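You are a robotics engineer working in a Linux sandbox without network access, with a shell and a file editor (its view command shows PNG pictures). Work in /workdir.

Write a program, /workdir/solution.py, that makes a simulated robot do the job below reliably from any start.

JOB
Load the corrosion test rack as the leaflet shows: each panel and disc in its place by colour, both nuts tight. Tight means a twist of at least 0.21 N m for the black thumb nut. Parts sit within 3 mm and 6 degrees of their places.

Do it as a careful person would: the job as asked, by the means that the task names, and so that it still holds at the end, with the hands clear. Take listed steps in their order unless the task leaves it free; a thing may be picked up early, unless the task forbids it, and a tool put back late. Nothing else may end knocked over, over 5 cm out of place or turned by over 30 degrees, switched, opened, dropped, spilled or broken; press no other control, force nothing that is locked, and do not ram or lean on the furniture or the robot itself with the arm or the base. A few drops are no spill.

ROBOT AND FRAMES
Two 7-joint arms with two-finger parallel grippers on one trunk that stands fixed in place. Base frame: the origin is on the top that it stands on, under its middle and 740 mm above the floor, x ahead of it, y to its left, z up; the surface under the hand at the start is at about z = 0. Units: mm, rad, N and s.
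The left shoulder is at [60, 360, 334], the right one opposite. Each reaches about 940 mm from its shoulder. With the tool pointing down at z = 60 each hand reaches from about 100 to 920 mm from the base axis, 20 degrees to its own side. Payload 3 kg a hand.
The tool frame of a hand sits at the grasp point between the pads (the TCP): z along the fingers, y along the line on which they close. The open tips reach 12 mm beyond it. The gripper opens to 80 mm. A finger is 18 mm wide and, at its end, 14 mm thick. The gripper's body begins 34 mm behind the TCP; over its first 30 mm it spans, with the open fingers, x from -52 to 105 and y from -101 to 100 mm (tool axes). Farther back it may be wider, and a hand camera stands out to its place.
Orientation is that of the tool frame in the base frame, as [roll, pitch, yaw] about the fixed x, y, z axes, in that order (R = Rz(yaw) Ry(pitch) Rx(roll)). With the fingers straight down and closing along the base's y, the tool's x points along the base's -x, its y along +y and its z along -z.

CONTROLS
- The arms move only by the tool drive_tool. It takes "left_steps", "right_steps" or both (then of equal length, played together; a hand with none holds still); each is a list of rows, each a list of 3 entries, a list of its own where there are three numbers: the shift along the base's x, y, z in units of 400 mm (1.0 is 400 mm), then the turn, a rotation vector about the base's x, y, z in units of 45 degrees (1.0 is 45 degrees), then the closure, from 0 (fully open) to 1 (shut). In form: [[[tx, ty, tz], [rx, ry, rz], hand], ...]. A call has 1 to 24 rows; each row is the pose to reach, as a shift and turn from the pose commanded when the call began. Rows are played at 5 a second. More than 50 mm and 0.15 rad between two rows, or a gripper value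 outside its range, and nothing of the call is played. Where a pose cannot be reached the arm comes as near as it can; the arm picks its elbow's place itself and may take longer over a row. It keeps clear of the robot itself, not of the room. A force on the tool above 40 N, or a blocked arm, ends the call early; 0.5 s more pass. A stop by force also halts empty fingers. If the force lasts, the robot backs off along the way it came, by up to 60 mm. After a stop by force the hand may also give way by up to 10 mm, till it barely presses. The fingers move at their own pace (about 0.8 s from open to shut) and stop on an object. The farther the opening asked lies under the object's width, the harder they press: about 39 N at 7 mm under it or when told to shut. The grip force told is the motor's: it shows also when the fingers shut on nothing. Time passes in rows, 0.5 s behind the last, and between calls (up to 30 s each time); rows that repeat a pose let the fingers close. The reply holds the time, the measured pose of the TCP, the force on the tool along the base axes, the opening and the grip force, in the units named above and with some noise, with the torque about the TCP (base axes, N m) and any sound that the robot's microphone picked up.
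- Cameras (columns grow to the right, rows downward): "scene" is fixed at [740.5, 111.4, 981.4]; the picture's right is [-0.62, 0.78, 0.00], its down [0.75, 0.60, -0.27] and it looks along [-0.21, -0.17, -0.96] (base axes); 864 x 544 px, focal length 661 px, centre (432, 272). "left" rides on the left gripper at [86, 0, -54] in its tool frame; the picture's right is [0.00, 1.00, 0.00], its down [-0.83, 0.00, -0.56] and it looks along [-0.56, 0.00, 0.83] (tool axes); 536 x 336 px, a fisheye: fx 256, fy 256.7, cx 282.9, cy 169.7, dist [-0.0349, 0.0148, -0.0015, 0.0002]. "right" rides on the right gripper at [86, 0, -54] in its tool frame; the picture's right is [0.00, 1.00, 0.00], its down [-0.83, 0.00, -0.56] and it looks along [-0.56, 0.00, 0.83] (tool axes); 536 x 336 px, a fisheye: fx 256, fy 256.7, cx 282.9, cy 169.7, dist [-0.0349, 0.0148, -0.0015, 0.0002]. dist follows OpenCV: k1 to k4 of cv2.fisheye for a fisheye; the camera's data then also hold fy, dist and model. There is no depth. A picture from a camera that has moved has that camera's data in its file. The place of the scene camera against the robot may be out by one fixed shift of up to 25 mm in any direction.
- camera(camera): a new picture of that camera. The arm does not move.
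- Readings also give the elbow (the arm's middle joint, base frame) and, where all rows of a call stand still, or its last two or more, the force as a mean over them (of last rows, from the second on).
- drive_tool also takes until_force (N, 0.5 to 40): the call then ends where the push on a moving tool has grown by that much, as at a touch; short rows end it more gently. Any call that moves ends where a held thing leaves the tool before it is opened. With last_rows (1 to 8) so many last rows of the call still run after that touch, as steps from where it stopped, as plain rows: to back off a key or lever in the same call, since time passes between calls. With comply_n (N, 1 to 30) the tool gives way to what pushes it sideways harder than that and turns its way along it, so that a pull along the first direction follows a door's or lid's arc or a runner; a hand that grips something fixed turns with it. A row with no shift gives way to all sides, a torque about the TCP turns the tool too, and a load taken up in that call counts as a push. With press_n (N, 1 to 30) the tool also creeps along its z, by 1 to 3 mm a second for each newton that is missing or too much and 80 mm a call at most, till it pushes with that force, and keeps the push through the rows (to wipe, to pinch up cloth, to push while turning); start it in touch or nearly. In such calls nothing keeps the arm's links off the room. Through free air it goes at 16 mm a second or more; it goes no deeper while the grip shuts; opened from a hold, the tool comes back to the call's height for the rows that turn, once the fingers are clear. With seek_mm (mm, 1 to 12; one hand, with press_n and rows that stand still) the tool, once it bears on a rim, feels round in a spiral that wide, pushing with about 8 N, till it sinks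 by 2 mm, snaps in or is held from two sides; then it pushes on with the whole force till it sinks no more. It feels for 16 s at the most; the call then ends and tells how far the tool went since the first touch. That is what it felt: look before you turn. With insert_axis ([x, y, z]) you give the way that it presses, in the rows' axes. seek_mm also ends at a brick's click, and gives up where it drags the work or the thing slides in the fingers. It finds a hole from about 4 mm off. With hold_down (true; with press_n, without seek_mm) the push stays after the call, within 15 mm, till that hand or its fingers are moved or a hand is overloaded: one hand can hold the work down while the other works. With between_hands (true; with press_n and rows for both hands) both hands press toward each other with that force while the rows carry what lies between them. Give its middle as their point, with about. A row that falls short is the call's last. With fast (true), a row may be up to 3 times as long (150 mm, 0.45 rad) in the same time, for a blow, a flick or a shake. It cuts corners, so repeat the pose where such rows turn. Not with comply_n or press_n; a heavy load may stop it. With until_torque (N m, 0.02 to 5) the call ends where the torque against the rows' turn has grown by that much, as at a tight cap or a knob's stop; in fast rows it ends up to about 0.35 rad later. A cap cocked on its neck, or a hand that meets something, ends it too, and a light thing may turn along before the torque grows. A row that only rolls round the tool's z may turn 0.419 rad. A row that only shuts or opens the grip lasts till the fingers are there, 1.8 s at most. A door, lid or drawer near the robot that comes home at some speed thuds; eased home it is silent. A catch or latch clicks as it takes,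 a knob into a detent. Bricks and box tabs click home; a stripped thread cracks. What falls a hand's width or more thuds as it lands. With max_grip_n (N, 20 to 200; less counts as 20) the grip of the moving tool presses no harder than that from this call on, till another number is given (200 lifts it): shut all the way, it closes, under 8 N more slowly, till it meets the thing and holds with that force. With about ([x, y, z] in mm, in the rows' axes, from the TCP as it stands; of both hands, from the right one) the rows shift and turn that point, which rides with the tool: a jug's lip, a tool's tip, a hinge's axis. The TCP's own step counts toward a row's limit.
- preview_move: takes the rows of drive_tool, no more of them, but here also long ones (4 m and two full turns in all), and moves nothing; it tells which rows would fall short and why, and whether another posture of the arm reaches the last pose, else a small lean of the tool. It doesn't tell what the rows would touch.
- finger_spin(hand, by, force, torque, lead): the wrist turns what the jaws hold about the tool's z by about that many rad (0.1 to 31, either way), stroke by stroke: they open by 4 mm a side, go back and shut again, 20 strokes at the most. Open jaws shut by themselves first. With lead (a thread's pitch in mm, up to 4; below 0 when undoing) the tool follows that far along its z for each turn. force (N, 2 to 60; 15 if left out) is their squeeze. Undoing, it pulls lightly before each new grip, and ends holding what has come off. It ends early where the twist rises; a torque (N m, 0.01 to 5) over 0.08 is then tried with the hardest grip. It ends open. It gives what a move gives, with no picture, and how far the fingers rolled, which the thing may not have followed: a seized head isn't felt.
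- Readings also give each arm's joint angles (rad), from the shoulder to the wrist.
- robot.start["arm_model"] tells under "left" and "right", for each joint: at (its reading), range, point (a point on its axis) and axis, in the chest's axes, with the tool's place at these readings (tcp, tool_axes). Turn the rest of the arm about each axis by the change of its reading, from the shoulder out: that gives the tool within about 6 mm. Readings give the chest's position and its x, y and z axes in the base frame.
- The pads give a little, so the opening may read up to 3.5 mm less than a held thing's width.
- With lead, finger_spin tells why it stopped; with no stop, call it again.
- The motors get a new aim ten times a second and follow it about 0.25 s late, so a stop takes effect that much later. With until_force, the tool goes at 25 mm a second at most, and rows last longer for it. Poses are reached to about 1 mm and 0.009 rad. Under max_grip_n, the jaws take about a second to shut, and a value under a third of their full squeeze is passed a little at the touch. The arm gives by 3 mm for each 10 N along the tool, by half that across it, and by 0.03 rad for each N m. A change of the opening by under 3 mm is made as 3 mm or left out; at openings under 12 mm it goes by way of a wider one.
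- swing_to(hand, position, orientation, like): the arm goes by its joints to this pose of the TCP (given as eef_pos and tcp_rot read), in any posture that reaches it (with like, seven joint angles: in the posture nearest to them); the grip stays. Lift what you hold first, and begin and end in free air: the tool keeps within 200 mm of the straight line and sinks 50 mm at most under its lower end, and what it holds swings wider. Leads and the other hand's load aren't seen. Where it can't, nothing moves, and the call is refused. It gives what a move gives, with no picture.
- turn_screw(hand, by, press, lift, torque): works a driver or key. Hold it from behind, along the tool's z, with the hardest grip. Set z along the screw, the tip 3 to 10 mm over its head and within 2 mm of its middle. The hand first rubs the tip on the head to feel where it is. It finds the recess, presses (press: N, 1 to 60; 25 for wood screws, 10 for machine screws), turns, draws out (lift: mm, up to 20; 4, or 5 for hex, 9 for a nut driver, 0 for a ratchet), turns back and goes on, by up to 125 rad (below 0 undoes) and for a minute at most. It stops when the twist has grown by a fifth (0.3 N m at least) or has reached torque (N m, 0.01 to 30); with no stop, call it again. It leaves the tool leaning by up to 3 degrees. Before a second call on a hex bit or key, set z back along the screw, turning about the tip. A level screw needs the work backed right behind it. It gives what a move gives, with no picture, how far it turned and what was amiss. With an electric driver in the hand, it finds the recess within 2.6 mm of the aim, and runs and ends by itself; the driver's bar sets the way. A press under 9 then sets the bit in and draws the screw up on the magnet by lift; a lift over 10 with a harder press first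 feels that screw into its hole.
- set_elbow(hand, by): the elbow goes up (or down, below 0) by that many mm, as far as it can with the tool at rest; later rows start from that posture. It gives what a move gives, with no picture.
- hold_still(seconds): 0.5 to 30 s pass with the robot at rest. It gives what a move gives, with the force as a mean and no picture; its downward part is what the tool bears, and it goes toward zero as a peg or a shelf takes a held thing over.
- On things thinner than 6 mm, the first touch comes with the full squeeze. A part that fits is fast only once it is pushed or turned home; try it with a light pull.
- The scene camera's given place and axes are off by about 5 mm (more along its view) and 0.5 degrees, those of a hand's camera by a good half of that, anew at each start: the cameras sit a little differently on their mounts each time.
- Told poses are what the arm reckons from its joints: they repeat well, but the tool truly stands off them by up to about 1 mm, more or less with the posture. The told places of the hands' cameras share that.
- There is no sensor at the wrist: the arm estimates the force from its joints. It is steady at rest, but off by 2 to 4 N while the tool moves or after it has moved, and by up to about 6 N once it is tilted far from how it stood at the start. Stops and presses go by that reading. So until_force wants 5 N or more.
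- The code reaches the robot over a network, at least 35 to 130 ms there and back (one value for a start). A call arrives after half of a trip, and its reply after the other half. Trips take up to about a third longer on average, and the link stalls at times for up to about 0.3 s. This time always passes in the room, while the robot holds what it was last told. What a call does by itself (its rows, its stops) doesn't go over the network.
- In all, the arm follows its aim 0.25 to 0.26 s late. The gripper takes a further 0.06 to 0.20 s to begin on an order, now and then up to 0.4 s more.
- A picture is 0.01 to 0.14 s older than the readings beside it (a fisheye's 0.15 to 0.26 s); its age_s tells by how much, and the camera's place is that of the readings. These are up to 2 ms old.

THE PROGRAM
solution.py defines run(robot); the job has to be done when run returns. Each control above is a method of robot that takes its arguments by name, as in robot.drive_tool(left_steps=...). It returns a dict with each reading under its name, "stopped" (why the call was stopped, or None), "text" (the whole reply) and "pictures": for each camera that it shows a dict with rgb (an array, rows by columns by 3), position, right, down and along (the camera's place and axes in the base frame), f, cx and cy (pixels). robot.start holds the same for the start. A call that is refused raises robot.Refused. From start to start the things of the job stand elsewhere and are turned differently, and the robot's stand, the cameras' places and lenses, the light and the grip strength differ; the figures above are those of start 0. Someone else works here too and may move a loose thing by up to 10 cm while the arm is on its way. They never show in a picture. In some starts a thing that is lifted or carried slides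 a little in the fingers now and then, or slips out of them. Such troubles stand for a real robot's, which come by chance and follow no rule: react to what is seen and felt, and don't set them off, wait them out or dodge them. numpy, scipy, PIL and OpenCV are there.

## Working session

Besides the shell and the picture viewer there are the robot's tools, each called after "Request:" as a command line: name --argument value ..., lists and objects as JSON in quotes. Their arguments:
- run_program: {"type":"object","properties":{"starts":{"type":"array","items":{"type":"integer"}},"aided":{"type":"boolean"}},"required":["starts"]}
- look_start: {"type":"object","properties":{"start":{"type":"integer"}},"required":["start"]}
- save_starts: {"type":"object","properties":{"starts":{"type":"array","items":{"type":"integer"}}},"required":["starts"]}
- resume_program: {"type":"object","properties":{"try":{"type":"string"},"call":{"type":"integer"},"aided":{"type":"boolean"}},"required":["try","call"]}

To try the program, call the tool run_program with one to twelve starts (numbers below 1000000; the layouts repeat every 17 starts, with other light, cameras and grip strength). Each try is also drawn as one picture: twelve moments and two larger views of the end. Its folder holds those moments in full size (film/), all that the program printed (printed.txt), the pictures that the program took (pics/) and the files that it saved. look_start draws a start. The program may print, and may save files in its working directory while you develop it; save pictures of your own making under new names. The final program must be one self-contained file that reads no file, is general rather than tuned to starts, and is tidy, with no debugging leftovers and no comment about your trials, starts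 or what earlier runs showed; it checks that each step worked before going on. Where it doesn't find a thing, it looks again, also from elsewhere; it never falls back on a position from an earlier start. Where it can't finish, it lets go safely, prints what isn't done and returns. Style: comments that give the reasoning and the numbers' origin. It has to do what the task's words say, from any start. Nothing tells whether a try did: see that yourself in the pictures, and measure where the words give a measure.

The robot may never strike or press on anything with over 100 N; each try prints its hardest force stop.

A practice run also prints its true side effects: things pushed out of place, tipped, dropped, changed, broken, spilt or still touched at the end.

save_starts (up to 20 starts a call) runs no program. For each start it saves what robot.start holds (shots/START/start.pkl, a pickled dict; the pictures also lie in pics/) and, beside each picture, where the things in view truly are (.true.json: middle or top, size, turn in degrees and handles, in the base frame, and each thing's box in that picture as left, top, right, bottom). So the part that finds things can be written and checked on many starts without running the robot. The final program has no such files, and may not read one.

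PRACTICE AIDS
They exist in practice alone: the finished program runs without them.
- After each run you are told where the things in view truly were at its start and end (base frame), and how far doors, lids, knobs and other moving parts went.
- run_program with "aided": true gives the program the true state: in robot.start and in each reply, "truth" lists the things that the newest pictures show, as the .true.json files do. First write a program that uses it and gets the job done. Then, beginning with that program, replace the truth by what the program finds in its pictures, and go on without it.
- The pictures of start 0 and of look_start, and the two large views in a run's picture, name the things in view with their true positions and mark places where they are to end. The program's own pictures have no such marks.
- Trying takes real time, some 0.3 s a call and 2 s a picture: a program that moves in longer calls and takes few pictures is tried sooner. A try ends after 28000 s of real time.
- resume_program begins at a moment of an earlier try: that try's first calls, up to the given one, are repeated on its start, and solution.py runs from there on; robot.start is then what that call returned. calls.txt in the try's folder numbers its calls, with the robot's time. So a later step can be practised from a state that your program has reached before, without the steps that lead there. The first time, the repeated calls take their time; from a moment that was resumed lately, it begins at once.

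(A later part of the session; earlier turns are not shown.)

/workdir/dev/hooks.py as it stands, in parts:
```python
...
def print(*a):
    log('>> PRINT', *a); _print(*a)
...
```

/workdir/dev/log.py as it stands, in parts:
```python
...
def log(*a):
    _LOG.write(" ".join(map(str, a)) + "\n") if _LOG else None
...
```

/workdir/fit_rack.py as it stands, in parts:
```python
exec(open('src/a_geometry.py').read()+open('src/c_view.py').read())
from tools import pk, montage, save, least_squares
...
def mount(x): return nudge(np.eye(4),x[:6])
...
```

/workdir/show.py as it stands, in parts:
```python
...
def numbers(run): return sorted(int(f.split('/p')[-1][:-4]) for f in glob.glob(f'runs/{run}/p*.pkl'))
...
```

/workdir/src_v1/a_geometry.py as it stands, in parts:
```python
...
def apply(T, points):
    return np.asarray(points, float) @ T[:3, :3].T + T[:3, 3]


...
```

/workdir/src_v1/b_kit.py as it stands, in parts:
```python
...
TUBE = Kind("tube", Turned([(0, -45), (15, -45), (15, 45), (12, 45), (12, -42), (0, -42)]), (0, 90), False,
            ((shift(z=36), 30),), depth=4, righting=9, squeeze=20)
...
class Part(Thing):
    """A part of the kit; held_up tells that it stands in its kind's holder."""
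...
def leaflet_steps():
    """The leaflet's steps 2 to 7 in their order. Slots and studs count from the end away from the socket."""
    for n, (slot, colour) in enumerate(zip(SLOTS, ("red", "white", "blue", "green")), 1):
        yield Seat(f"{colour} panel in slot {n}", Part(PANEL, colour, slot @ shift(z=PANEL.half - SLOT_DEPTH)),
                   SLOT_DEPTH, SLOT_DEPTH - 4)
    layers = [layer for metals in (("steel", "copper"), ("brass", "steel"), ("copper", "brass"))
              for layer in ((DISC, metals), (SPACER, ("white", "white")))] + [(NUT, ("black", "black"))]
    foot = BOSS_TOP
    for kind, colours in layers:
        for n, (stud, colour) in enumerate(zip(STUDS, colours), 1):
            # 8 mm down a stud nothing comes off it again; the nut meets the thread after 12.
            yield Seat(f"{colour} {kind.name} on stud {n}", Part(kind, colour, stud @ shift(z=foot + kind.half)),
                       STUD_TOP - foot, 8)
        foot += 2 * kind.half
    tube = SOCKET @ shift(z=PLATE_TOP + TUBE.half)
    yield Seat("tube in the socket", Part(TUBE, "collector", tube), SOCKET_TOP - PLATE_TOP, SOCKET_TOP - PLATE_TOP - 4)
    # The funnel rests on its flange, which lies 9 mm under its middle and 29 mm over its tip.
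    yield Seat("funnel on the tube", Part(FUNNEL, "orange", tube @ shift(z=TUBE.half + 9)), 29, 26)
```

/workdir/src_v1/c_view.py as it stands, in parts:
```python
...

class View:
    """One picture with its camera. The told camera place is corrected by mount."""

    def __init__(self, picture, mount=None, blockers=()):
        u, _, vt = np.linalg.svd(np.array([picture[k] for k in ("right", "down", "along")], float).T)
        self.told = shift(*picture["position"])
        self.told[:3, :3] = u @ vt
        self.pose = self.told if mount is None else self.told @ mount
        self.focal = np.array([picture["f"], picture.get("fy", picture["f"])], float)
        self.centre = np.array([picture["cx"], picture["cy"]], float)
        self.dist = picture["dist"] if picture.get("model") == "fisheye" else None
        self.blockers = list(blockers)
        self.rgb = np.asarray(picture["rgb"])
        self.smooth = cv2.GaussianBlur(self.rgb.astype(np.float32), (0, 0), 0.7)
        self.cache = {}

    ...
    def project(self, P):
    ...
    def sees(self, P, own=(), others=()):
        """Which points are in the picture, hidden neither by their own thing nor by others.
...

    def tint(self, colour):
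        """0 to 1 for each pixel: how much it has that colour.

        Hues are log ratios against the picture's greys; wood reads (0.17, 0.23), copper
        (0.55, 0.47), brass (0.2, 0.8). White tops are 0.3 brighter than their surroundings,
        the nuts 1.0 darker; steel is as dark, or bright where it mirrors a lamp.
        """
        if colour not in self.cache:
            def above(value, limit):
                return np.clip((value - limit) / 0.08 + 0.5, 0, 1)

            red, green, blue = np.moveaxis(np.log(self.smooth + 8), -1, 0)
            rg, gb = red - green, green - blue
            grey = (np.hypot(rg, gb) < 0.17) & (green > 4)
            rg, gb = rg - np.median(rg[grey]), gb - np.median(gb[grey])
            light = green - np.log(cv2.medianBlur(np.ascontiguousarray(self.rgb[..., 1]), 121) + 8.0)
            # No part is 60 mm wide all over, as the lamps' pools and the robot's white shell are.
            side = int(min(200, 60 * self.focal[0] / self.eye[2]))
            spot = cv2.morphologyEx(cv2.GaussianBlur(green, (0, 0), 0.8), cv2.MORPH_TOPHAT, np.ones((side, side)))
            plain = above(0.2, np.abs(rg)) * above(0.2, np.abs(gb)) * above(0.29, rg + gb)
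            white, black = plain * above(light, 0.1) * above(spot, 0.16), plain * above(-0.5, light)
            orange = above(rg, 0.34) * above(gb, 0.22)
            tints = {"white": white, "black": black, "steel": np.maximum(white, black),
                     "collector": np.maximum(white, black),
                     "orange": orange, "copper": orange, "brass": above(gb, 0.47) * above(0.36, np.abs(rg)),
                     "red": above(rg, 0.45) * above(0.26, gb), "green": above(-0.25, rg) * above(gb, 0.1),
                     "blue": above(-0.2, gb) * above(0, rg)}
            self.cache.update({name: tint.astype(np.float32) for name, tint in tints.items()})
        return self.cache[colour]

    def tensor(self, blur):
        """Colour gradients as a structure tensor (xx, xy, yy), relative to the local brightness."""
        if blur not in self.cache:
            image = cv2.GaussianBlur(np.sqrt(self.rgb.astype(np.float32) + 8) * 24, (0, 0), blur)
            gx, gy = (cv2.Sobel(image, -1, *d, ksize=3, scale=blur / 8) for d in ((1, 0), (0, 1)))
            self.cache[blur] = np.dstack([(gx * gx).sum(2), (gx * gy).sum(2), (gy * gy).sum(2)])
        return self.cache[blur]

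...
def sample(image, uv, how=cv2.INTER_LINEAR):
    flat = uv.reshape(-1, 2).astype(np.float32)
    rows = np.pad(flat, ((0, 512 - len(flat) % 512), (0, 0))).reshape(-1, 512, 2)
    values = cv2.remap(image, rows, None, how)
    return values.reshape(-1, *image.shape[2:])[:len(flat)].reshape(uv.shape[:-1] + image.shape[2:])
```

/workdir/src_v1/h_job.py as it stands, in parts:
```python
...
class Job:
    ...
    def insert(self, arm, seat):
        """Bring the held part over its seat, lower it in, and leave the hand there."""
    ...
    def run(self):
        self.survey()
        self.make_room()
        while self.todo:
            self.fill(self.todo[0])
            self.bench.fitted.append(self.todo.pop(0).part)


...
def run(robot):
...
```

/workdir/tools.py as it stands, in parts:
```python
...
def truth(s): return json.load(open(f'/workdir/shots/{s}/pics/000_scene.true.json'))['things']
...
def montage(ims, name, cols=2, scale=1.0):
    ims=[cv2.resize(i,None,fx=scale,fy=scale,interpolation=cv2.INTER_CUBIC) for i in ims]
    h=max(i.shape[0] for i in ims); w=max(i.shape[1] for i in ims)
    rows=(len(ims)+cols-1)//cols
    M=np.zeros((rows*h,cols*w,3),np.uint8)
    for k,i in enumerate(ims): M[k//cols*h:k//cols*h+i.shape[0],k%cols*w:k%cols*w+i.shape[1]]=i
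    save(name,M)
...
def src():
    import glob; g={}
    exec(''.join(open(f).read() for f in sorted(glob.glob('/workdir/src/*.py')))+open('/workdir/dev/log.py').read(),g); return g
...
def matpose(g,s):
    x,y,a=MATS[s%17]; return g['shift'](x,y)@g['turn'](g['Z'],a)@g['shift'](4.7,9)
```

```bash
cd /workdir; cat dev/log.py dev/hooks.py bm.py show.py mix.py tools.py; cat c3.py; ls runs; du -sh runs; df -h /workdir
```

```text
import pickle, time, os
_LOG = open('log.txt', 'w', buffering=1) if os.path.basename(os.getcwd()) != 'workdir' else None
def log(*a):
    _LOG.write(" ".join(map(str, a)) + "\n") if _LOG else None
class Spy:
    def __init__(s, robot):
        s._r = robot; s.start = robot.start; s.Refused = robot.Refused; s.n = 0; s.gaps = {}; s.truth = robot.start.get('truth'); s.t = 0
    def __getattr__(s, name):
        f = getattr(s._r, name)
        def call(**kw):
            s.n += 1
            try: r = f(**kw)
            except s.Refused as e:
                log(f'#{s.n} {name} REFUSED', e); raise
            if r.get('truth'): s.truth = r['truth']
            s.t = r.get('t', s.t)
            if name == 'camera':
                p = dict(r['pictures'][kw['camera']]); p['truth'] = r.get('truth'); p['gap'] = getattr(s, 'gaps', {}).get(kw['camera']); p['side'] = kw['camera']
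                p['jpg'] = cv2.imencode('.png', p.pop('rgb'))[1]
                pickle.dump(p, open(f'p{s.n:03d}.pkl', 'wb')); log(f'#{s.n} camera {kw["camera"]}')
                return r
            if 'left_finger_gap' in r: s.gaps = {k: r[k + '_finger_gap'] for k in ('left', 'right')}
            h = kw.get('hand') or ('left' if 'left_steps' in kw else 'right')
            o = ' '.join(f'{k}={np.round(v, 2).tolist() if not isinstance(v, (str, bool)) else v}' for k, v in kw.items() if not k.endswith('_steps') and k != 'hand')
            if h + '_eef_pos' in r:
                extra = {k: v for k, v in r.items() if (not k.startswith(('left', 'right', 'chest')) and k not in ('t', 'text', 'pictures', 'truth', 'stopped'))}
                why = (r["stopped"] or "").split("; the commanded")[0].replace('the force on the tool changed by as much as was asked', 'TOUCH').replace(f' ({h} hand)', '')
                log(f'#{s.n} t{r["t"]:.0f} {name[:5]} {h[0]} n{len(kw.get(h + "_steps", []))} {o} p{r[h + "_eef_pos"]} F{r[h + "_contact_force"]} T{r[h + "_torque"][2]} gap{r[h + "_finger_gap"]}/{r[h + "_gripper_force"]:.0f} {why} {extra or ""}')
            elif 'fall short' in r['text']: log(f'#{s.n} {name} {r["text"][:160]}')
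            return r
        return call
def fmt(T):
    return f'[{T[0,3]:.1f} {T[1,3]:.1f} {T[2,3]:.1f}] z[{T[0,2]:.2f} {T[1,2]:.2f} {T[2,2]:.2f}] h{heading(T[:3,0]):.1f}'
def ftw(t): return f'{t[:3].round(2)} {np.degrees(t[3:]).round(2)}'


import traceback
def _wrap(owner, name, after):
    f = getattr(owner, name) if not isinstance(owner, dict) else owner[name]
    def g(*a, **k):
        t = time.process_time()
        try: r = f(*a, **k)
        except (Mishap, Hopeless) as e:
            log(f'>> {name} raised {e}'); raise
        try: after(r, time.process_time() - t, *a, **k)
        except Exception: log(traceback.format_exc())
        return r
    if isinstance(owner, dict): owner[name] = g
    else: setattr(owner, name, g)
def _p(p): return None if p is None else f'{p.name} {fmt(p.pose)}' + (' H' if getattr(p, 'held_up', 0) else '')
_G = globals(); _last = {}
def _keep(key):
    def f(r, *a, **k): _last.setdefault(key, []).append(r); del _last[key][:-4]
    return f
_wrap(_G, 'likeness', _keep('like')); _wrap(_G, 'agreement', _keep('agree'))
_L = lambda k, n: ' '.join(f'{x:.2f}' for x in _last.get(k, [])[-n:])
_wrap(_G, 'find_parts', lambda r, t, kind, colour, *a, **k: log(f'>> find {colour} {kind.name} {t:.0f}s', '; '.join(f'{l:.2f} {p.place.round().astype(int).tolist()} t{p.tilt:.0f}' + 'H' * p.held_up for p, l in r)))
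_wrap(_G, 'find_flat', lambda r, t, *a, **k: log(f'>> flat {t:.0f}s', _p(r[0]), round(r[1], 2)))
_wrap(_G, 'calibrate', lambda r, t, *a, **k: log('>> mount', ftw(twist_to(np.eye(4), r[0])), _p(r[1])))
_wrap(Job, 'inspect', lambda r, t, job, part: log('>> inspect', _p(part), '->', _p(r), _L('like', 2)))
_wrap(Job, 'pick', lambda r, t, job, part, seat: log(f'>> PICKED {t:.0f}s', _p(part), r[0].side, 'stage', r[1], 'like', _L('like', 1), 'held', fmt(r[0].held.pose)))
_wrap(Job, 'sight', lambda r, t, job, arm: log('>> sight', fmt(arm.held.pose), 'agree', _L('agree', 3), _p(r)))
_wrap(Job, 'standing', lambda r, t, job, part, views, way: log('>> SEATED', part.name, len(views), ftw(twist_to(part.pose, r[0].pose)), _L('like', 2)))
_wrap(Job, 'wrench', lambda r, t, job, arm: log('>> twist', round(r, 2)))
_wrap(_G, 'gaping', lambda r, t, *a: log('>> gaping', round(r, 2), _L('agree', 2)))
_wrap(Job, 'set_down', lambda r, t, job, arm, s: log('>> SET DOWN', _p(job.bench.loose[0])))
_look = Job.look
def _look2(job, arm):
    v = _look(job, arm); b = job.bench
    pickle.dump(dict(mount=arm.mount, tool=arm.pose, gap=arm.gap, mat=b.mat.pose, rack=b.rack.pose, held=None if arm.held is None else (arm.held.kind.name, arm.held.colour, arm.held.pose),
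                     loose=[(p.kind.name, p.colour, p.pose, p.held_up) for p in b.loose], fitted=[(p.kind.name, p.colour, p.pose) for p in b.fitted]), open(f's{job.robot.n:03d}.pkl', 'wb'))
    return v
Job.look = _look2
_print = print
def print(*a):
    log('>> PRINT', *a); _print(*a)
_run = run
def run(robot):
    try: _run(Spy(robot))
    except Exception:
        log(traceback.format_exc()); _print(traceback.format_exc()[-700:])
# benchmark data: survey pictures of earlier runs with calibrated mounts + truth
from tools import *
import glob, os, sys, time
g=src(); globals().update(g)
KINDS={k.name:k for k in (PANEL,DISC,SPACER,NUT,TUBE,FUNNEL,CUP)}
SH=[np.array((60,360,334)),np.array((60,-360,334))]
def survey(run, upto=None):
    s=int(run.split('start')[1])
    if run.startswith('009'):
        vs=views_of(g,run); mo=pk('mounts9.pkl')[s]
        b=Bench(make_mat().at(matpose(g,s)),SH); b.rack=b.rack.at(matpose(g,s)@shift(-39.7,1))
    else:
        N=sorted(int(f.split('/p')[-1][:-4]) for f in glob.glob(f'runs/{run}/p*.pkl')); vs=[]; mo={}
        L=open(f'runs/{run}/log.txt').read().split('\n'); k=next((i for i,l in enumerate(L) if l.startswith('>> find')),len(L))
        last=max(int(l[1:].split()[0]) for l in L[:k] if l.startswith('#'))
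        for n in N:
            if not os.path.exists(f'runs/{run}/s{n:03d}.pkl'): continue
            st=pk(f'runs/{run}/s{n:03d}.pkl'); p=pk(f'runs/{run}/p{n:03d}.pkl'); mo[p['side']]=st['mount']
            if n<=(upto or last):
                p=pic(f'runs/{run}/p{n:03d}.pkl'); v=View(p); v.side=p['side']; v.n=n; v.blockers=[HAND.at(st['tool']),make_fingers(st['gap']).at(st['tool'])]; vs.append(v)
        if os.path.exists(f'runs/{run}/mounts.pkl'): mo=pk(f'runs/{run}/mounts.pkl')
        b=Bench(make_mat().at(matpose(g,s)),SH); b.rack=b.rack.at(matpose(g,s)@shift(-39.7,1))
    for v in vs: v.pose=v.told@mo[v.side]; v.blockers+=b.walls
    return s,vs,b
def true_parts(s):
    out=[]
    for t in truth(s%17):
        n=t['name'].split(); kind=KINDS[n[-1]]; c='white' if kind is SPACER else n[0]; T=shift(*t['centre'])
        if kind is PANEL: T=T@turn(Z,t['yaw']-90)
        if kind is SPACER and t.get('tilt',0)>45: T=T@turn(Z,t['yaw']+90)@turn(Y,90)
        out.append(Part(kind,c,T,kind is not SPACER))
    return out
RUNS=[f'009_start{s}' for s in (35,36,37,38,39,40,41,48,49)]+[f'015_start{s}' for s in (0,52,64,65,66,67)]
# show.py RUN N... [-o] : montage of hand pictures (call numbers; negative = from the end); -o overlays the believed state
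from tools import *
import sys,glob
g=src(); globals().update(g)
KINDS={k.name:k for k in (PANEL,DISC,SPACER,NUT,TUBE,FUNNEL,CUP)}
def state(run,n):
    p=pic(f'runs/{run}/p{n:03d}.pkl'); s=pk(f'runs/{run}/s{n:03d}.pkl'); v=View(p,s['mount']); v.tool=s['tool']
    b=Bench(make_mat().at(s['mat']),[np.array((60,360,334)),np.array((60,-360,334))]); b.rack=b.rack.at(s['rack'])
    v.blockers=[HAND.at(s['tool']),make_fingers(s['gap']).at(s['tool']),*b.walls]
    b.loose=[Part(KINDS[k],c,T,h) for k,c,T,h in s['loose']]; b.fitted=[Part(KINDS[k],c,T) for k,c,T in s['fitted']]; b.holders=[q.holder() for q in b.loose if q.held_up]
    v.held=s['held'] and Part(KINDS[s['held'][0]],s['held'][1],s['tool']@s['held'][2]); v.bench=b; v.n=n
    return v
def numbers(run): return sorted(int(f.split('/p')[-1][:-4]) for f in glob.glob(f'runs/{run}/p*.pkl'))
if __name__=='__main__':
    run=sys.argv[1]; a=[x for x in sys.argv[2:] if x[0]!='-' or x[1].isdigit()]; N=numbers(run); ims=[]
    sc=1.5 if '-b' in sys.argv else 1
    for x in map(int,a):
        v=state(run,N[x] if x<0 else min(N,key=lambda n:abs(n-x)))
        im=overlay(v,[v.bench.rack,*v.bench.parts()]+([v.held] if v.held else []),sc=2) if '-o' in sys.argv else np.ascontiguousarray(v.rgb[::-1,::-1])
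        im=cv2.resize(im,(int(536*sc),int(336*sc)),interpolation=cv2.INTER_AREA); cv2.putText(im,str(v.n),(5,18),0,0.6,(255,255,0),2); ims.append(im)
    montage(ims,'m.png',2 if sc>1 or len(ims)==4 else min(3,len(ims)),1)
# mix.py run:N ... [-o] [-b]: montage across runs
import sys; from show import *
ims=[]; sc=1.5 if '-b' in sys.argv else 1
for a in sys.argv[1:]:
    if a[0]=='-': continue
    r,n=a.split(':'); run=[d.split('/')[-1] for d in glob.glob('runs/'+r.replace('_','_start'))][0]; N=numbers(run); v=state(run,min(N,key=lambda k:abs(k-int(n))))
    im=overlay(v,[v.bench.rack,*v.bench.parts()]+([v.held] if v.held else []),sc=2) if '-o' in sys.argv else np.ascontiguousarray(v.rgb[::-1,::-1])
    im=cv2.resize(im,(int(536*sc),int(336*sc)),interpolation=cv2.INTER_AREA); cv2.putText(im,f'{r}:{v.n}',(5,18),0,0.6,(255,255,0),2); ims.append(im)
montage(ims,'m.png',2 if sc>1 or len(ims)==4 else min(3,len(ims)),1)
import pickle, json, numpy as np, cv2
def load(s): return pickle.load(open(f'/workdir/shots/{s}/start.pkl','rb'))
def truth(s): return json.load(open(f'/workdir/shots/{s}/pics/000_scene.true.json'))['things']
def save(name, rgb): cv2.imwrite('/workdir/v/'+name, np.ascontiguousarray(rgb[...,::-1]))
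def pk(f): return pickle.load(open(f,'rb'))
def montage(ims, name, cols=2, scale=1.0):
    ims=[cv2.resize(i,None,fx=scale,fy=scale,interpolation=cv2.INTER_CUBIC) for i in ims]
    h=max(i.shape[0] for i in ims); w=max(i.shape[1] for i in ims)
    rows=(len(ims)+cols-1)//cols
    M=np.zeros((rows*h,cols*w,3),np.uint8)
    for k,i in enumerate(ims): M[k//cols*h:k//cols*h+i.shape[0],k%cols*w:k%cols*w+i.shape[1]]=i
    save(name,M)
class Cam:
    def __init__(s,p):
        s.p=np.array(p['position'],float); s.R=np.array([p['right'],p['down'],p['along']],float).T
        u,_,vt=np.linalg.svd(s.R); s.R=u@vt
        s.f=p['f']; s.fy=p.get('fy',p['f']); s.cx=p['cx']; s.cy=p['cy']; s.k=p.get('dist') if p.get('model')=='fisheye' else None
        s.rgb=p.get('rgb')
    def proj(s,P):
        q=(np.asarray(P,float)-s.p)@s.R
        if s.k is None: return np.stack([s.f*q[...,0]/q[...,2]+s.cx,s.fy*q[...,1]/q[...,2]+s.cy],-1)
        r=np.hypot(q[...,0],q[...,1])+1e-12; t=np.arctan2(r,q[...,2]); k=s.k
        td=t*(1+k[0]*t**2+k[1]*t**4+k[2]*t**6+k[3]*t**8)
        return np.stack([s.f*td*q[...,0]/r+s.cx,s.fy*td*q[...,1]/r+s.cy],-1)
    def ray(s,uv):
        uv=np.asarray(uv,float); x=(uv[...,0]-s.cx)/s.f; y=(uv[...,1]-s.cy)/s.fy
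        if s.k is None: d=np.stack([x,y,np.ones_like(x)],-1)
        else:
            td=np.hypot(x,y)+1e-12; t=td.copy(); k=s.k
            for _ in range(8): t=td/(1+k[0]*t**2+k[1]*t**4+k[2]*t**6+k[3]*t**8)
            d=np.stack([np.sin(t)*x/td,np.sin(t)*y/td,np.cos(t)],-1)
        d=d@s.R.T; return d/np.linalg.norm(d,axis=-1,keepdims=True)
    def on(s,uv,z):
        d=s.ray(uv); return s.p+d*((z-s.p[2])/d[...,2])[...,None]
    def warp(s,o,ex,ey,w,h,res=0.25):
        X,Y=np.meshgrid(np.arange(0,w,res),np.arange(0,h,res))
        P=np.asarray(o,float)+X[...,None]*np.asarray(ex,float)+Y[...,None]*np.asarray(ey,float)
        uv=s.proj(P).astype(np.float32)
        return cv2.remap(s.rgb,uv[...,0],uv[...,1],cv2.INTER_CUBIC)
def tri(obs):
    A=np.zeros((3,3)); b=np.zeros(3)
    for c,uv in obs:
        d=c.ray(uv); M=np.eye(3)-np.outer(d,d); A+=M; b+=M@c.p
    P=np.linalg.solve(A,b); return P,[np.round(c.proj(P)-uv,1) for c,uv in obs]
from scipy.spatial.transform import Rotation as Rot
from scipy.optimize import least_squares
from scipy import ndimage as ndi
def fixed(p,m):
    c=Cam(p); c.p=c.p+c.R@m[:3]; c.R=c.R@Rot.from_rotvec(m[3:6]).as_matrix(); return c
def circle(c,r,n=60,ax=(0,0,1)):
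    ax=np.array(ax,float); ax/=np.linalg.norm(ax); e1=np.cross(ax,[0.3,1,0.1]); e1/=np.linalg.norm(e1); e2=np.cross(ax,e1)
    a=np.arange(n)*2*np.pi/n
    return np.asarray(c,float)+r*(np.cos(a)[:,None]*e1+np.sin(a)[:,None]*e2), (-np.sin(a)[:,None]*e1+np.cos(a)[:,None]*e2)
def edges(cam,P,T,rng=5):
    uv=cam.proj(P); t=cam.proj(P+0.2*T)-uv; t/=np.linalg.norm(t,axis=1,keepdims=True); n=np.stack([t[:,1],-t[:,0]],1)
    s=np.arange(-rng-1,rng+1.01,0.25)
    G=uv[:,None]+s[None,:,None]*n[:,None]
    im=cv2.GaussianBlur(cam.rgb.astype(np.float32),(0,0),0.7)
    pr=cv2.remap(im,G[...,0].astype(np.float32),G[...,1].astype(np.float32),cv2.INTER_CUBIC)
    g=np.linalg.norm(pr[:,4:]-pr[:,:-4],axis=2); ss=s[2:-2]
    k=np.clip(g.argmax(1),1,len(ss)-2); i=np.arange(len(P))
    a,b,c=g[i,k-1],g[i,k],g[i,k+1]; d=np.clip(0.5*(a-c)/np.minimum(a-2*b+c,-1e-6),-1,1)*0.25
    ok=(b>8)&(uv[:,0]>8)&(uv[:,0]<528)&(uv[:,1]>5)&(uv[:,1]<330)&(k>1)&(k<len(ss)-2)
    return uv+(ss[k]+d)[:,None]*n,n,ok
def draw(cam,curves,box=None,sc=3):
    im=cv2.resize(cam.rgb,None,fx=sc,fy=sc,interpolation=cv2.INTER_CUBIC)
    for P in curves:
        uv=(cam.proj(P)+0.5)*sc-0.5
        for q in uv: cv2.circle(im,(int(round(q[0])),int(round(q[1]))),0,(255,0,255),-1)
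    if box is not None: im=im[box[1]*sc:box[3]*sc,box[0]*sc:box[2]*sc]
    return im
def ortho(cam,o,ex,ey,w,h,res=0.2,lab=(0,0),sg=(1,1),step=10,gain=1.0):
    im=np.clip(cam.warp(o,ex,ey,w,h,res)*gain,0,255).astype(np.uint8)
    for a in np.arange(0,w,step):
        x=int(round(a/res)); im[::6,x]=(255,255,0); cv2.putText(im,str(int(lab[0]+sg[0]*a)),(x+2,12),0,0.4,(255,255,0),1)
    for a in np.arange(0,h,step):
        y=int(round(a/res)); im[y,::6]=(255,255,0); cv2.putText(im,str(int(lab[1]+sg[1]*a)),(2,y+12),0,0.4,(255,255,0),1)
    return im
def pic(f):
    p=pk(f)
    if 'jpg' in p: p['rgb']=cv2.imdecode(p['jpg'],1)
    return p
def src():
    import glob; g={}
    exec(''.join(open(f).read() for f in sorted(glob.glob('/workdir/src/*.py')))+open('/workdir/dev/log.py').read(),g); return g
def overlay(view,things,others=(),sc=3,box=None,gain=1.0,flip=True):
    im=cv2.resize(np.clip(view.rgb*gain,0,255).astype(np.uint8),None,fx=sc,fy=sc,interpolation=cv2.INTER_CUBIC)
    for t in things:
        P=view.outline(t,[o for o in list(things)+list(others) if o is not t])[0]
        for q in view.project(P): cv2.circle(im,tuple(int(round(a)) for a in (q+.5)*sc-.5),1,(255,0,255),-1)
    if box is not None: im=im[box[1]*sc:box[3]*sc,box[0]*sc:box[2]*sc]
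    return np.ascontiguousarray(im[::-1,::-1]) if flip else im
MATS={0:(500,0,0),1:(424.3,0,45),2:(424.3,0,45),3:(500,-200,0),4:(500,-100,0),5:(424.3,0,45),6:(500,-100,0),7:(424.3,0,45),8:(424.3,0,45),9:(424.3,0,45),10:(500,-100,0),11:(500,0,0),12:(424.3,0,45),13:(500,0,0),14:(459.6,-35.4,45),15:(500,-200,0),16:(459.6,-35.4,45)}
def views_of(g,d,mounts=None):
    import glob
    out=[]
    for f in sorted(glob.glob(f'/workdir/runs/{d}/p*.pkl')):
        p=pic(f); v=g['View'](p); v.side=p['side']; v.name=f.split('/')[-1][:-4]; v.truth=p.get('truth'); v.gap=p.get('gap') or 80
        st=load(0); T=np.eye(4); T[:3,3]=(86,0,-54)
        cam=g['inv'](g['tool']((515,219.8,281.7)))@g['View'](st['pictures']['left']).told
        v.tool=v.told@g['inv'](cam); v.blockers=[g['HAND'].at(v.tool),g['make_fingers'](v.gap).at(v.tool)]
        out.append(v)
    return out
def matpose(g,s):
    x,y,a=MATS[s%17]; return g['shift'](x,y)@g['turn'](g['Z'],a)@g['shift'](4.7,9)
from bm import *
from show import state, numbers
def feat(rgb):
    r,g_,b=np.moveaxis(np.log(rgb+8),-1,0); return np.stack([r-g_,g_-b,g_],-1)
col={}
for run in RUNS[9:]+['011_start61']:
    N=numbers(run); N=[n for n in N if os.path.exists(f'runs/{run}/s{n:03d}.pkl')]; cast={}
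    for n in N[:12]+N[12::3]:
        v=state(run,n); b=v.bench; side=pk(f'runs/{run}/p{n:03d}.pkl')['side']
        if side not in cast:
            if n==N[0] or side=='left':
                matP=apply(b.mat.pose,list(itertools.product(range(-130,131,12),range(-325,326,12),[8.5]))); ok=v.sees(matP,[],[b.rack])
                if ok.sum()>100: cast[side]=np.median(feat(sample(v.smooth,v.project(matP[ok]))),0)
            continue
        for p in b.parts()+[b.rack]:
            if v.pixel_size(p.place)>1.2: continue
            P=p.skin(3.0); P=P[np.random.permutation(len(P))[:150]]; ok=v.sees(P,[p],[t for t in b.things() if t.name!=p.name])
            if ok.sum()>30:
                f=np.median(feat(sample(v.smooth,v.project(P[ok]))),0)-cast[side]; col.setdefault(p.name,[]).append(f)
for k,a in col.items():
    a=np.array(a); print(f'{k:16s}',len(a),' | '.join(' '.join(f'{x:5.2f}' for x in np.percentile(a[:,i],(3,15,50,85,97))) for i in range(3)))
002_start1
003_start0
004_start0
005_start0
006_start18
006_start20
006_start22
006_start27
006_start30
006_start31
007_start0
008_start0
009_start34
009_start35
009_start36
009_start37
009_start38
009_start39
009_start40
009_start41
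009_start44
009_start47
009_start48
009_start49
010_start54
010_start61
011_start61
012_start61
013_start61
014_start61
015_start0
015_start52
015_start64
015_start65
015_start66
015_start67
016_start0
017_start0
018_start52
752M	runs
Filesystem      Size  Used Avail Use% Mounted on
/dev/vda        252G  2.2G   79G   3% /
```

View /workdir/start0/pics/000_scene.png

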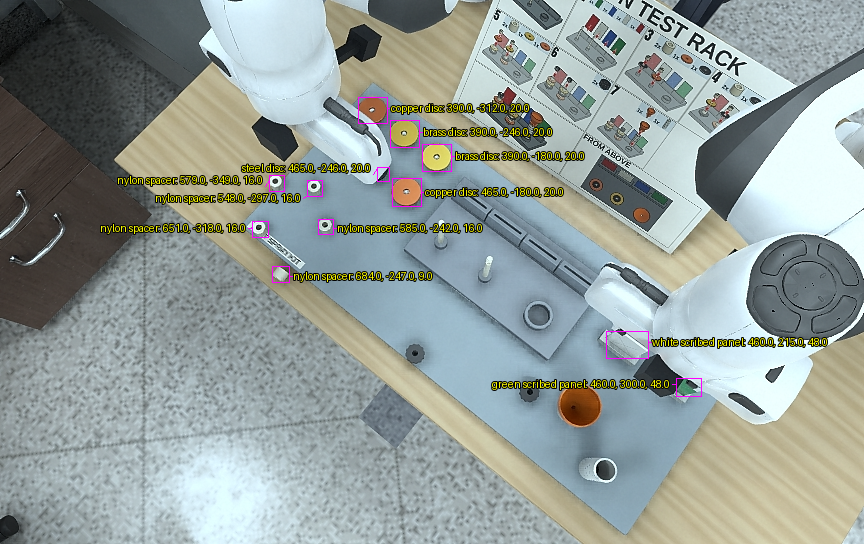

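```bash
cd /workdir; python3 -c "
from show import *
print(numbers('015_start65')[:16])
print(numbers('015_start52')[:16])
"; python3 - <<'E'
import sys; sys.path.insert(0,'/workdir')
from tools import *
g=src()
for L in range(17):
    M=g['inv'](matpose(g,L)); out=[]
    for t in truth(L):
        p=g['apply'](M,t['centre']); out.append(f"{t['name'].split()[0][:2]}{t['name'].split()[-1][0]}({p[0]:.0f},{p[1]:.0f},{p[2]:.0f})")
    if L in (0,1,10,14): print(L,' '.join(out))
E
python3 -c "
from show import *
N=numbers('015_start65')[:12]
import subprocess; subprocess.run(['python3','mix.py']+[f'015_65:{n}' for n in N])"
```

```text
[4, 7, 10, 13, 16, 19, 25, 28, 31, 34, 37, 40, 45, 48, 53, 56]
[4, 7, 10, 13, 16, 19, 25, 28, 31, 34, 37, 40, 44, 49, 52, 55]
0 std(-40,-255,20) nys(-105,-412,8) cod(-115,-321,20) nys(43,-306,16) brd(-115,-189,20) nys(146,-327,16) std(-40,-321,20) nys(74,-358,16) cod(-40,-189,20) nys(179,-256,9) brd(-115,-255,20) nys(80,-251,16) rep(-120,291,48) whp(-45,206,48) blp(-120,206,48) grp(-45,291,48)
1 std(-40,-255,20) nys(-135,-374,8) cod(-115,-321,20) nys(118,-198,16) brd(-115,-189,20) nys(-10,-435,8) std(-40,-321,20) nys(173,-190,8) cod(-40,-189,20) nys(146,-243,16) brd(-115,-255,20) nys(79,-349,16) rep(-119,291,48) whp(-45,206,48) blp(-119,206,48) grp(-45,291,48)
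10 std(-40,-255,20) nys(46,-426,8) cod(-115,-321,20) nys(148,-132,16) brd(-115,-189,20) nys(154,-241,16) std(-40,-321,20) nys(112,-130,16) cod(-40,-189,20) nys(-2,-439,8) brd(-115,-255,20) nys(150,-308,16) rep(-120,291,48) whp(-45,206,48) blp(-120,206,48) grp(-45,291,48)
14 std(-39,-255,20) nys(130,-411,8) cod(-115,-321,20) nys(69,-339,16) brd(-114,-189,20) nys(18,-413,8) std(-40,-321,20) nys(-182,-162,9) cod(-39,-189,20) nys(-25,-440,8) brd(-114,-255,20) nys(36,-186,16) rep(-120,291,48) whp(-45,206,48) blp(-120,206,48) grp(-45,291,48)
```

View /workdir/v/m.png

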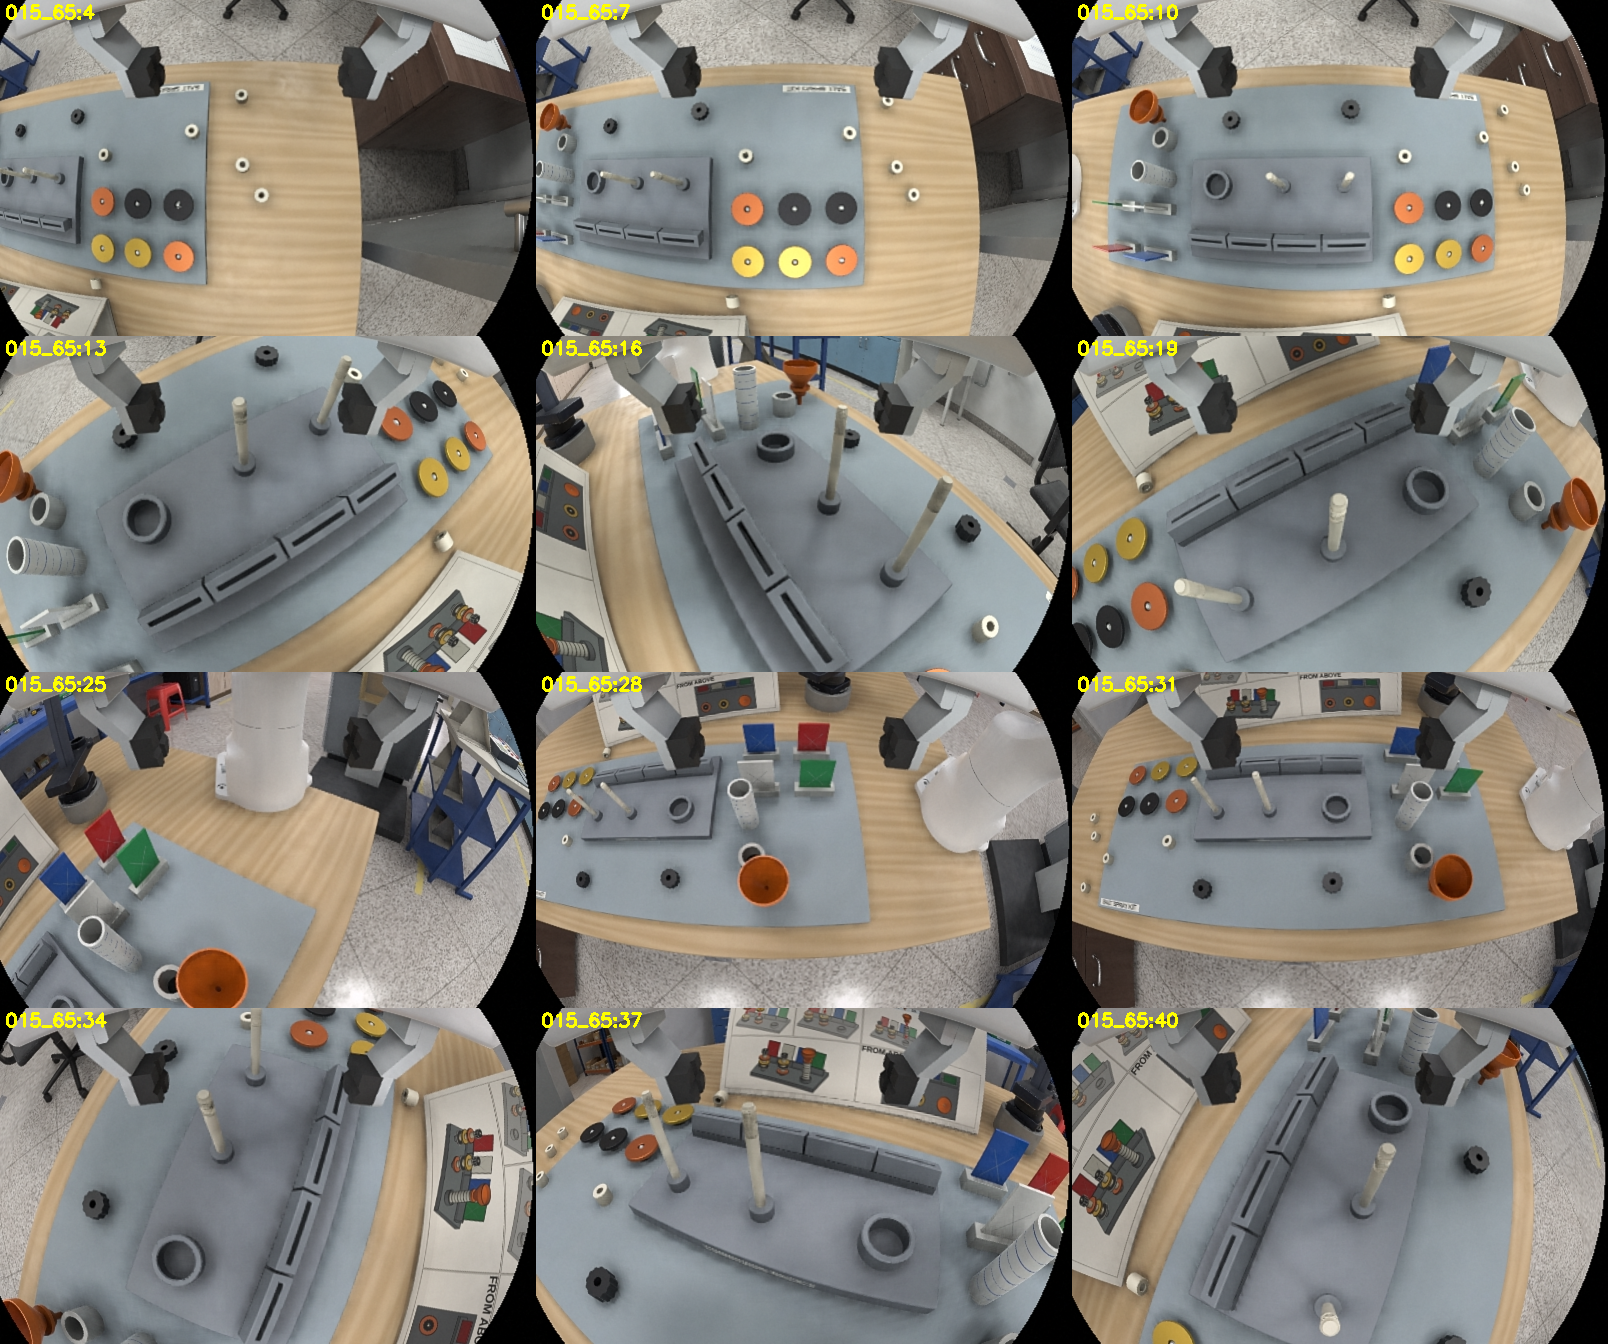

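```bash
cd /workdir; time python3 c3.py; cat c2.py | head -40
```

```text
rack             76  0.01  0.02  0.02  0.03  0.03 | -0.02 -0.02 -0.01 -0.01 -0.01 | -0.58 -0.48 -0.27 -0.17 -0.12
red panel        42  0.16  0.33  0.84  1.17  1.23 | -0.02 -0.00  0.02  0.04  0.08 | -1.38 -1.28 -1.03 -0.27 -0.06
blue panel       31 -0.57 -0.43 -0.22 -0.03  0.03 | -0.61 -0.53 -0.40 -0.10  0.42 | -0.84 -0.78 -0.60 -0.36 -0.24
green panel      34 -0.86 -0.83 -0.52 -0.20 -0.04 |  0.14  0.23  0.41  0.52  0.54 | -0.72 -0.57 -0.37 -0.25 -0.09
orange funnel    16  0.58  0.62  0.66  0.75  0.83 |  0.45  0.55  0.64  0.79  1.12 | -1.27 -1.00 -0.76 -0.62 -0.58
white spacer     137  0.03  0.06  0.08  0.11  0.15 |  0.06  0.09  0.11  0.15  0.21 | -0.62 -0.41 -0.16  0.01  0.16
white panel      28  0.05  0.05  0.05  0.07  0.28 |  0.00  0.03  0.05  0.06  0.23 | -0.50 -0.31 -0.02  0.10  0.14
collector tube   9  0.04  0.04  0.05  0.06  0.06 |  0.03  0.03  0.04  0.05  0.05 | -0.25 -0.21 -0.09 -0.05 -0.01
black nut        28  0.03  0.04  0.05  0.06  0.72 | -0.01  0.00  0.02  0.02  0.99 | -1.07 -0.96 -0.82 -0.67 -0.56
steel disc       74  0.05  0.06  0.06  0.08  0.18 | -0.00  0.00  0.01  0.03  0.19 | -1.57 -1.29 -0.90 -0.67 -0.57
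copper disc      71  0.26  0.46  0.58  0.63  0.65 |  0.12  0.39  0.47  0.51  0.53 | -1.00 -0.72 -0.36 -0.04  0.09
brass disc       90  0.08  0.19  0.23  0.25  0.27 |  0.37  0.67  0.78  0.84  0.86 | -0.72 -0.36 -0.03  0.22  0.35
from bm import *
def feat(rgb):
    r,g_,b=np.moveaxis(np.log(rgb+8),-1,0); return np.stack([r-g_,g_-b,g_],-1)
ims=[]
for run,k in (('015_start65',1),('015_start66',7),('015_start64',1),('015_start52',7),('015_start64',7),('009_start41',1)):
    s,vs,b=survey(run); v=vs[k]
    matP=apply(b.mat.pose,list(itertools.product(range(-150,151,12),range(-345,346,12),[8.5]))); matP=matP[v.sees(matP,[],[b.rack])]
    m=np.median(feat(sample(v.smooth,v.project(matP))),0); f=feat(v.smooth)-m
    w=(f[...,0]+f[...,1])/2; d=(f[...,0]-f[...,1])
    im=cv2.applyColorMap(np.clip((w+0.05)/0.35*255,0,255).astype(np.uint8),cv2.COLORMAP_TURBO)[...,::-1]
    ims+=[v.rgb[::-1,::-1],im[::-1,::-1]]
montage([ims[i] for i in (0,2,4,1,3,5,6,8,10,7,9,11)],'m.png',3,0.95)
real	0m24.062s
user	0m24.021s
sys	0m0.123s
```

```bash
cd /workdir; python3 - <<'E'
import re
p='src/c_view.py'; s=open(p).read()
a=s.index('    def tint(self, colour):'); b=s.index('    def tensor(self, blur):')
s=s[:a]+'''    def chroma(self):
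        """For each pixel the log ratios of red to green and of green to blue, which shade leaves as they are."""
        logs = np.log(self.smooth + 8)
        return logs[..., :2] - logs[..., 1:]

    def tint(self, colour):
        """0 to 1 for each pixel: how much it has that colour.

        Chroma counts from the mat's, which takes out the camera's cast. Its mean, the warmth, is
        0.22 for the wood, 0.1 for the spacers and 0.05 for what else is white, grey or black.
        """
        if colour not in self.cache:
            def above(value, limit, blur):
                return np.clip((value - limit) / blur + 0.5, 0, 1)

            rg, gb = np.moveaxis(self.chroma() - self.cast, -1, 0)
            if colour in HUES:
                hue, spread, least = HUES[colour]
                off = np.abs((np.degrees(np.arctan2(gb, rg)) - hue + 180) % 360 - 180)
                tint = above(spread, off, 8) * above(np.hypot(rg, gb), least, 0.1)
            else:
                green = np.ascontiguousarray(self.rgb[..., 1])
                light = np.log((self.smooth[..., 1] + 8) / (cv2.medianBlur(green, 121) + 8.0))
                warmth = cv2.GaussianBlur((rg + gb) / 2, (0, 0), 0.8)
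                plain = above(0.16, np.abs(warmth), 0.04) * above(0.14, np.abs(rg - gb), 0.06)
                pale, dark = above(warmth, 0.028, 0.02) * above(light, -0.5, 0.2), above(-0.38, light, 0.15)
                # Steel is dark, or pale where it mirrors a lamp.
                tint = plain * {"white": pale, "black": dark, "steel": np.maximum(pale, dark)}[colour]
            self.cache[colour] = tint.astype(np.float32)
        return self.cache[colour]

'''+s[b:]
s=s.replace('''class View:
    """One picture with its camera. The told camera place is corrected by mount."""

    def __init__(self, picture, mount=None, blockers=()):''','''# The angle of each colour's chroma (see View.tint), how far that strays, and the least length that counts.
# The wood lies at 51 degrees and 0.33, the metals and the funnel at 0.75 and more.
HUES = {"red": (2, 20, 0.2), "copper": (38, 16, 0.52), "orange": (44, 18, 0.55), "brass": (73, 14, 0.48),
        "green": (145, 35, 0.2), "blue": (-125, 35, 0.2)}


class View:
    """One picture with its camera. The told camera place is corrected by mount, its colours by cast."""

    def __init__(self, picture, mount=None, cast=0.0):''')
s=s.replace('''        self.blockers = list(blockers)
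''','''        self.cast = cast
        self.blockers = []
''')
open(p,'w').write(s)
s=open('src/b_kit.py').read().replace('Part(TUBE, "collector", tube)','Part(TUBE, "white", tube)'); open('src/b_kit.py','w').write(s)
E
cat >> bm.py <<'E'
def cast_from(views,b):
    P=apply(b.mat.pose,list(itertools.product(range(-130,131,12),range(-325,326,12),[8.5])))
    return np.median(np.vstack([sample(v.chroma(),v.project(P[v.sees(P,[],[b.rack])])) for v in views]),0)
_survey=survey
def survey(run,upto=None):
    s,vs,b=_survey(run,upto)
    for side in ('left','right'):
        own=[v for v in vs if v.side==side]; c=cast_from(own[:3],b)
        for v in own: v.cast=c
    return s,vs,b
E
cat > c4.py <<'E'
from bm import *
ims=[]; col=sys.argv[1]
L=(('015_start65',1),('015_start66',7),('015_start64',1),('015_start52',7),('015_start64',7),('009_start41',1))
for run,k in L:
    s,vs,b=survey(run); v=vs[k]
    im=np.dstack([v.tint(c)*255 for c in col.split(',')]).astype(np.uint8)
    ims+=[v.rgb[::-1,::-1],im[::-1,::-1]]
montage([ims[i] for i in (0,2,4,1,3,5,6,8,10,7,9,11)],'m.png',3,0.9)
E
python3 c4.py copper,white,black
```

```text
(no output)
```

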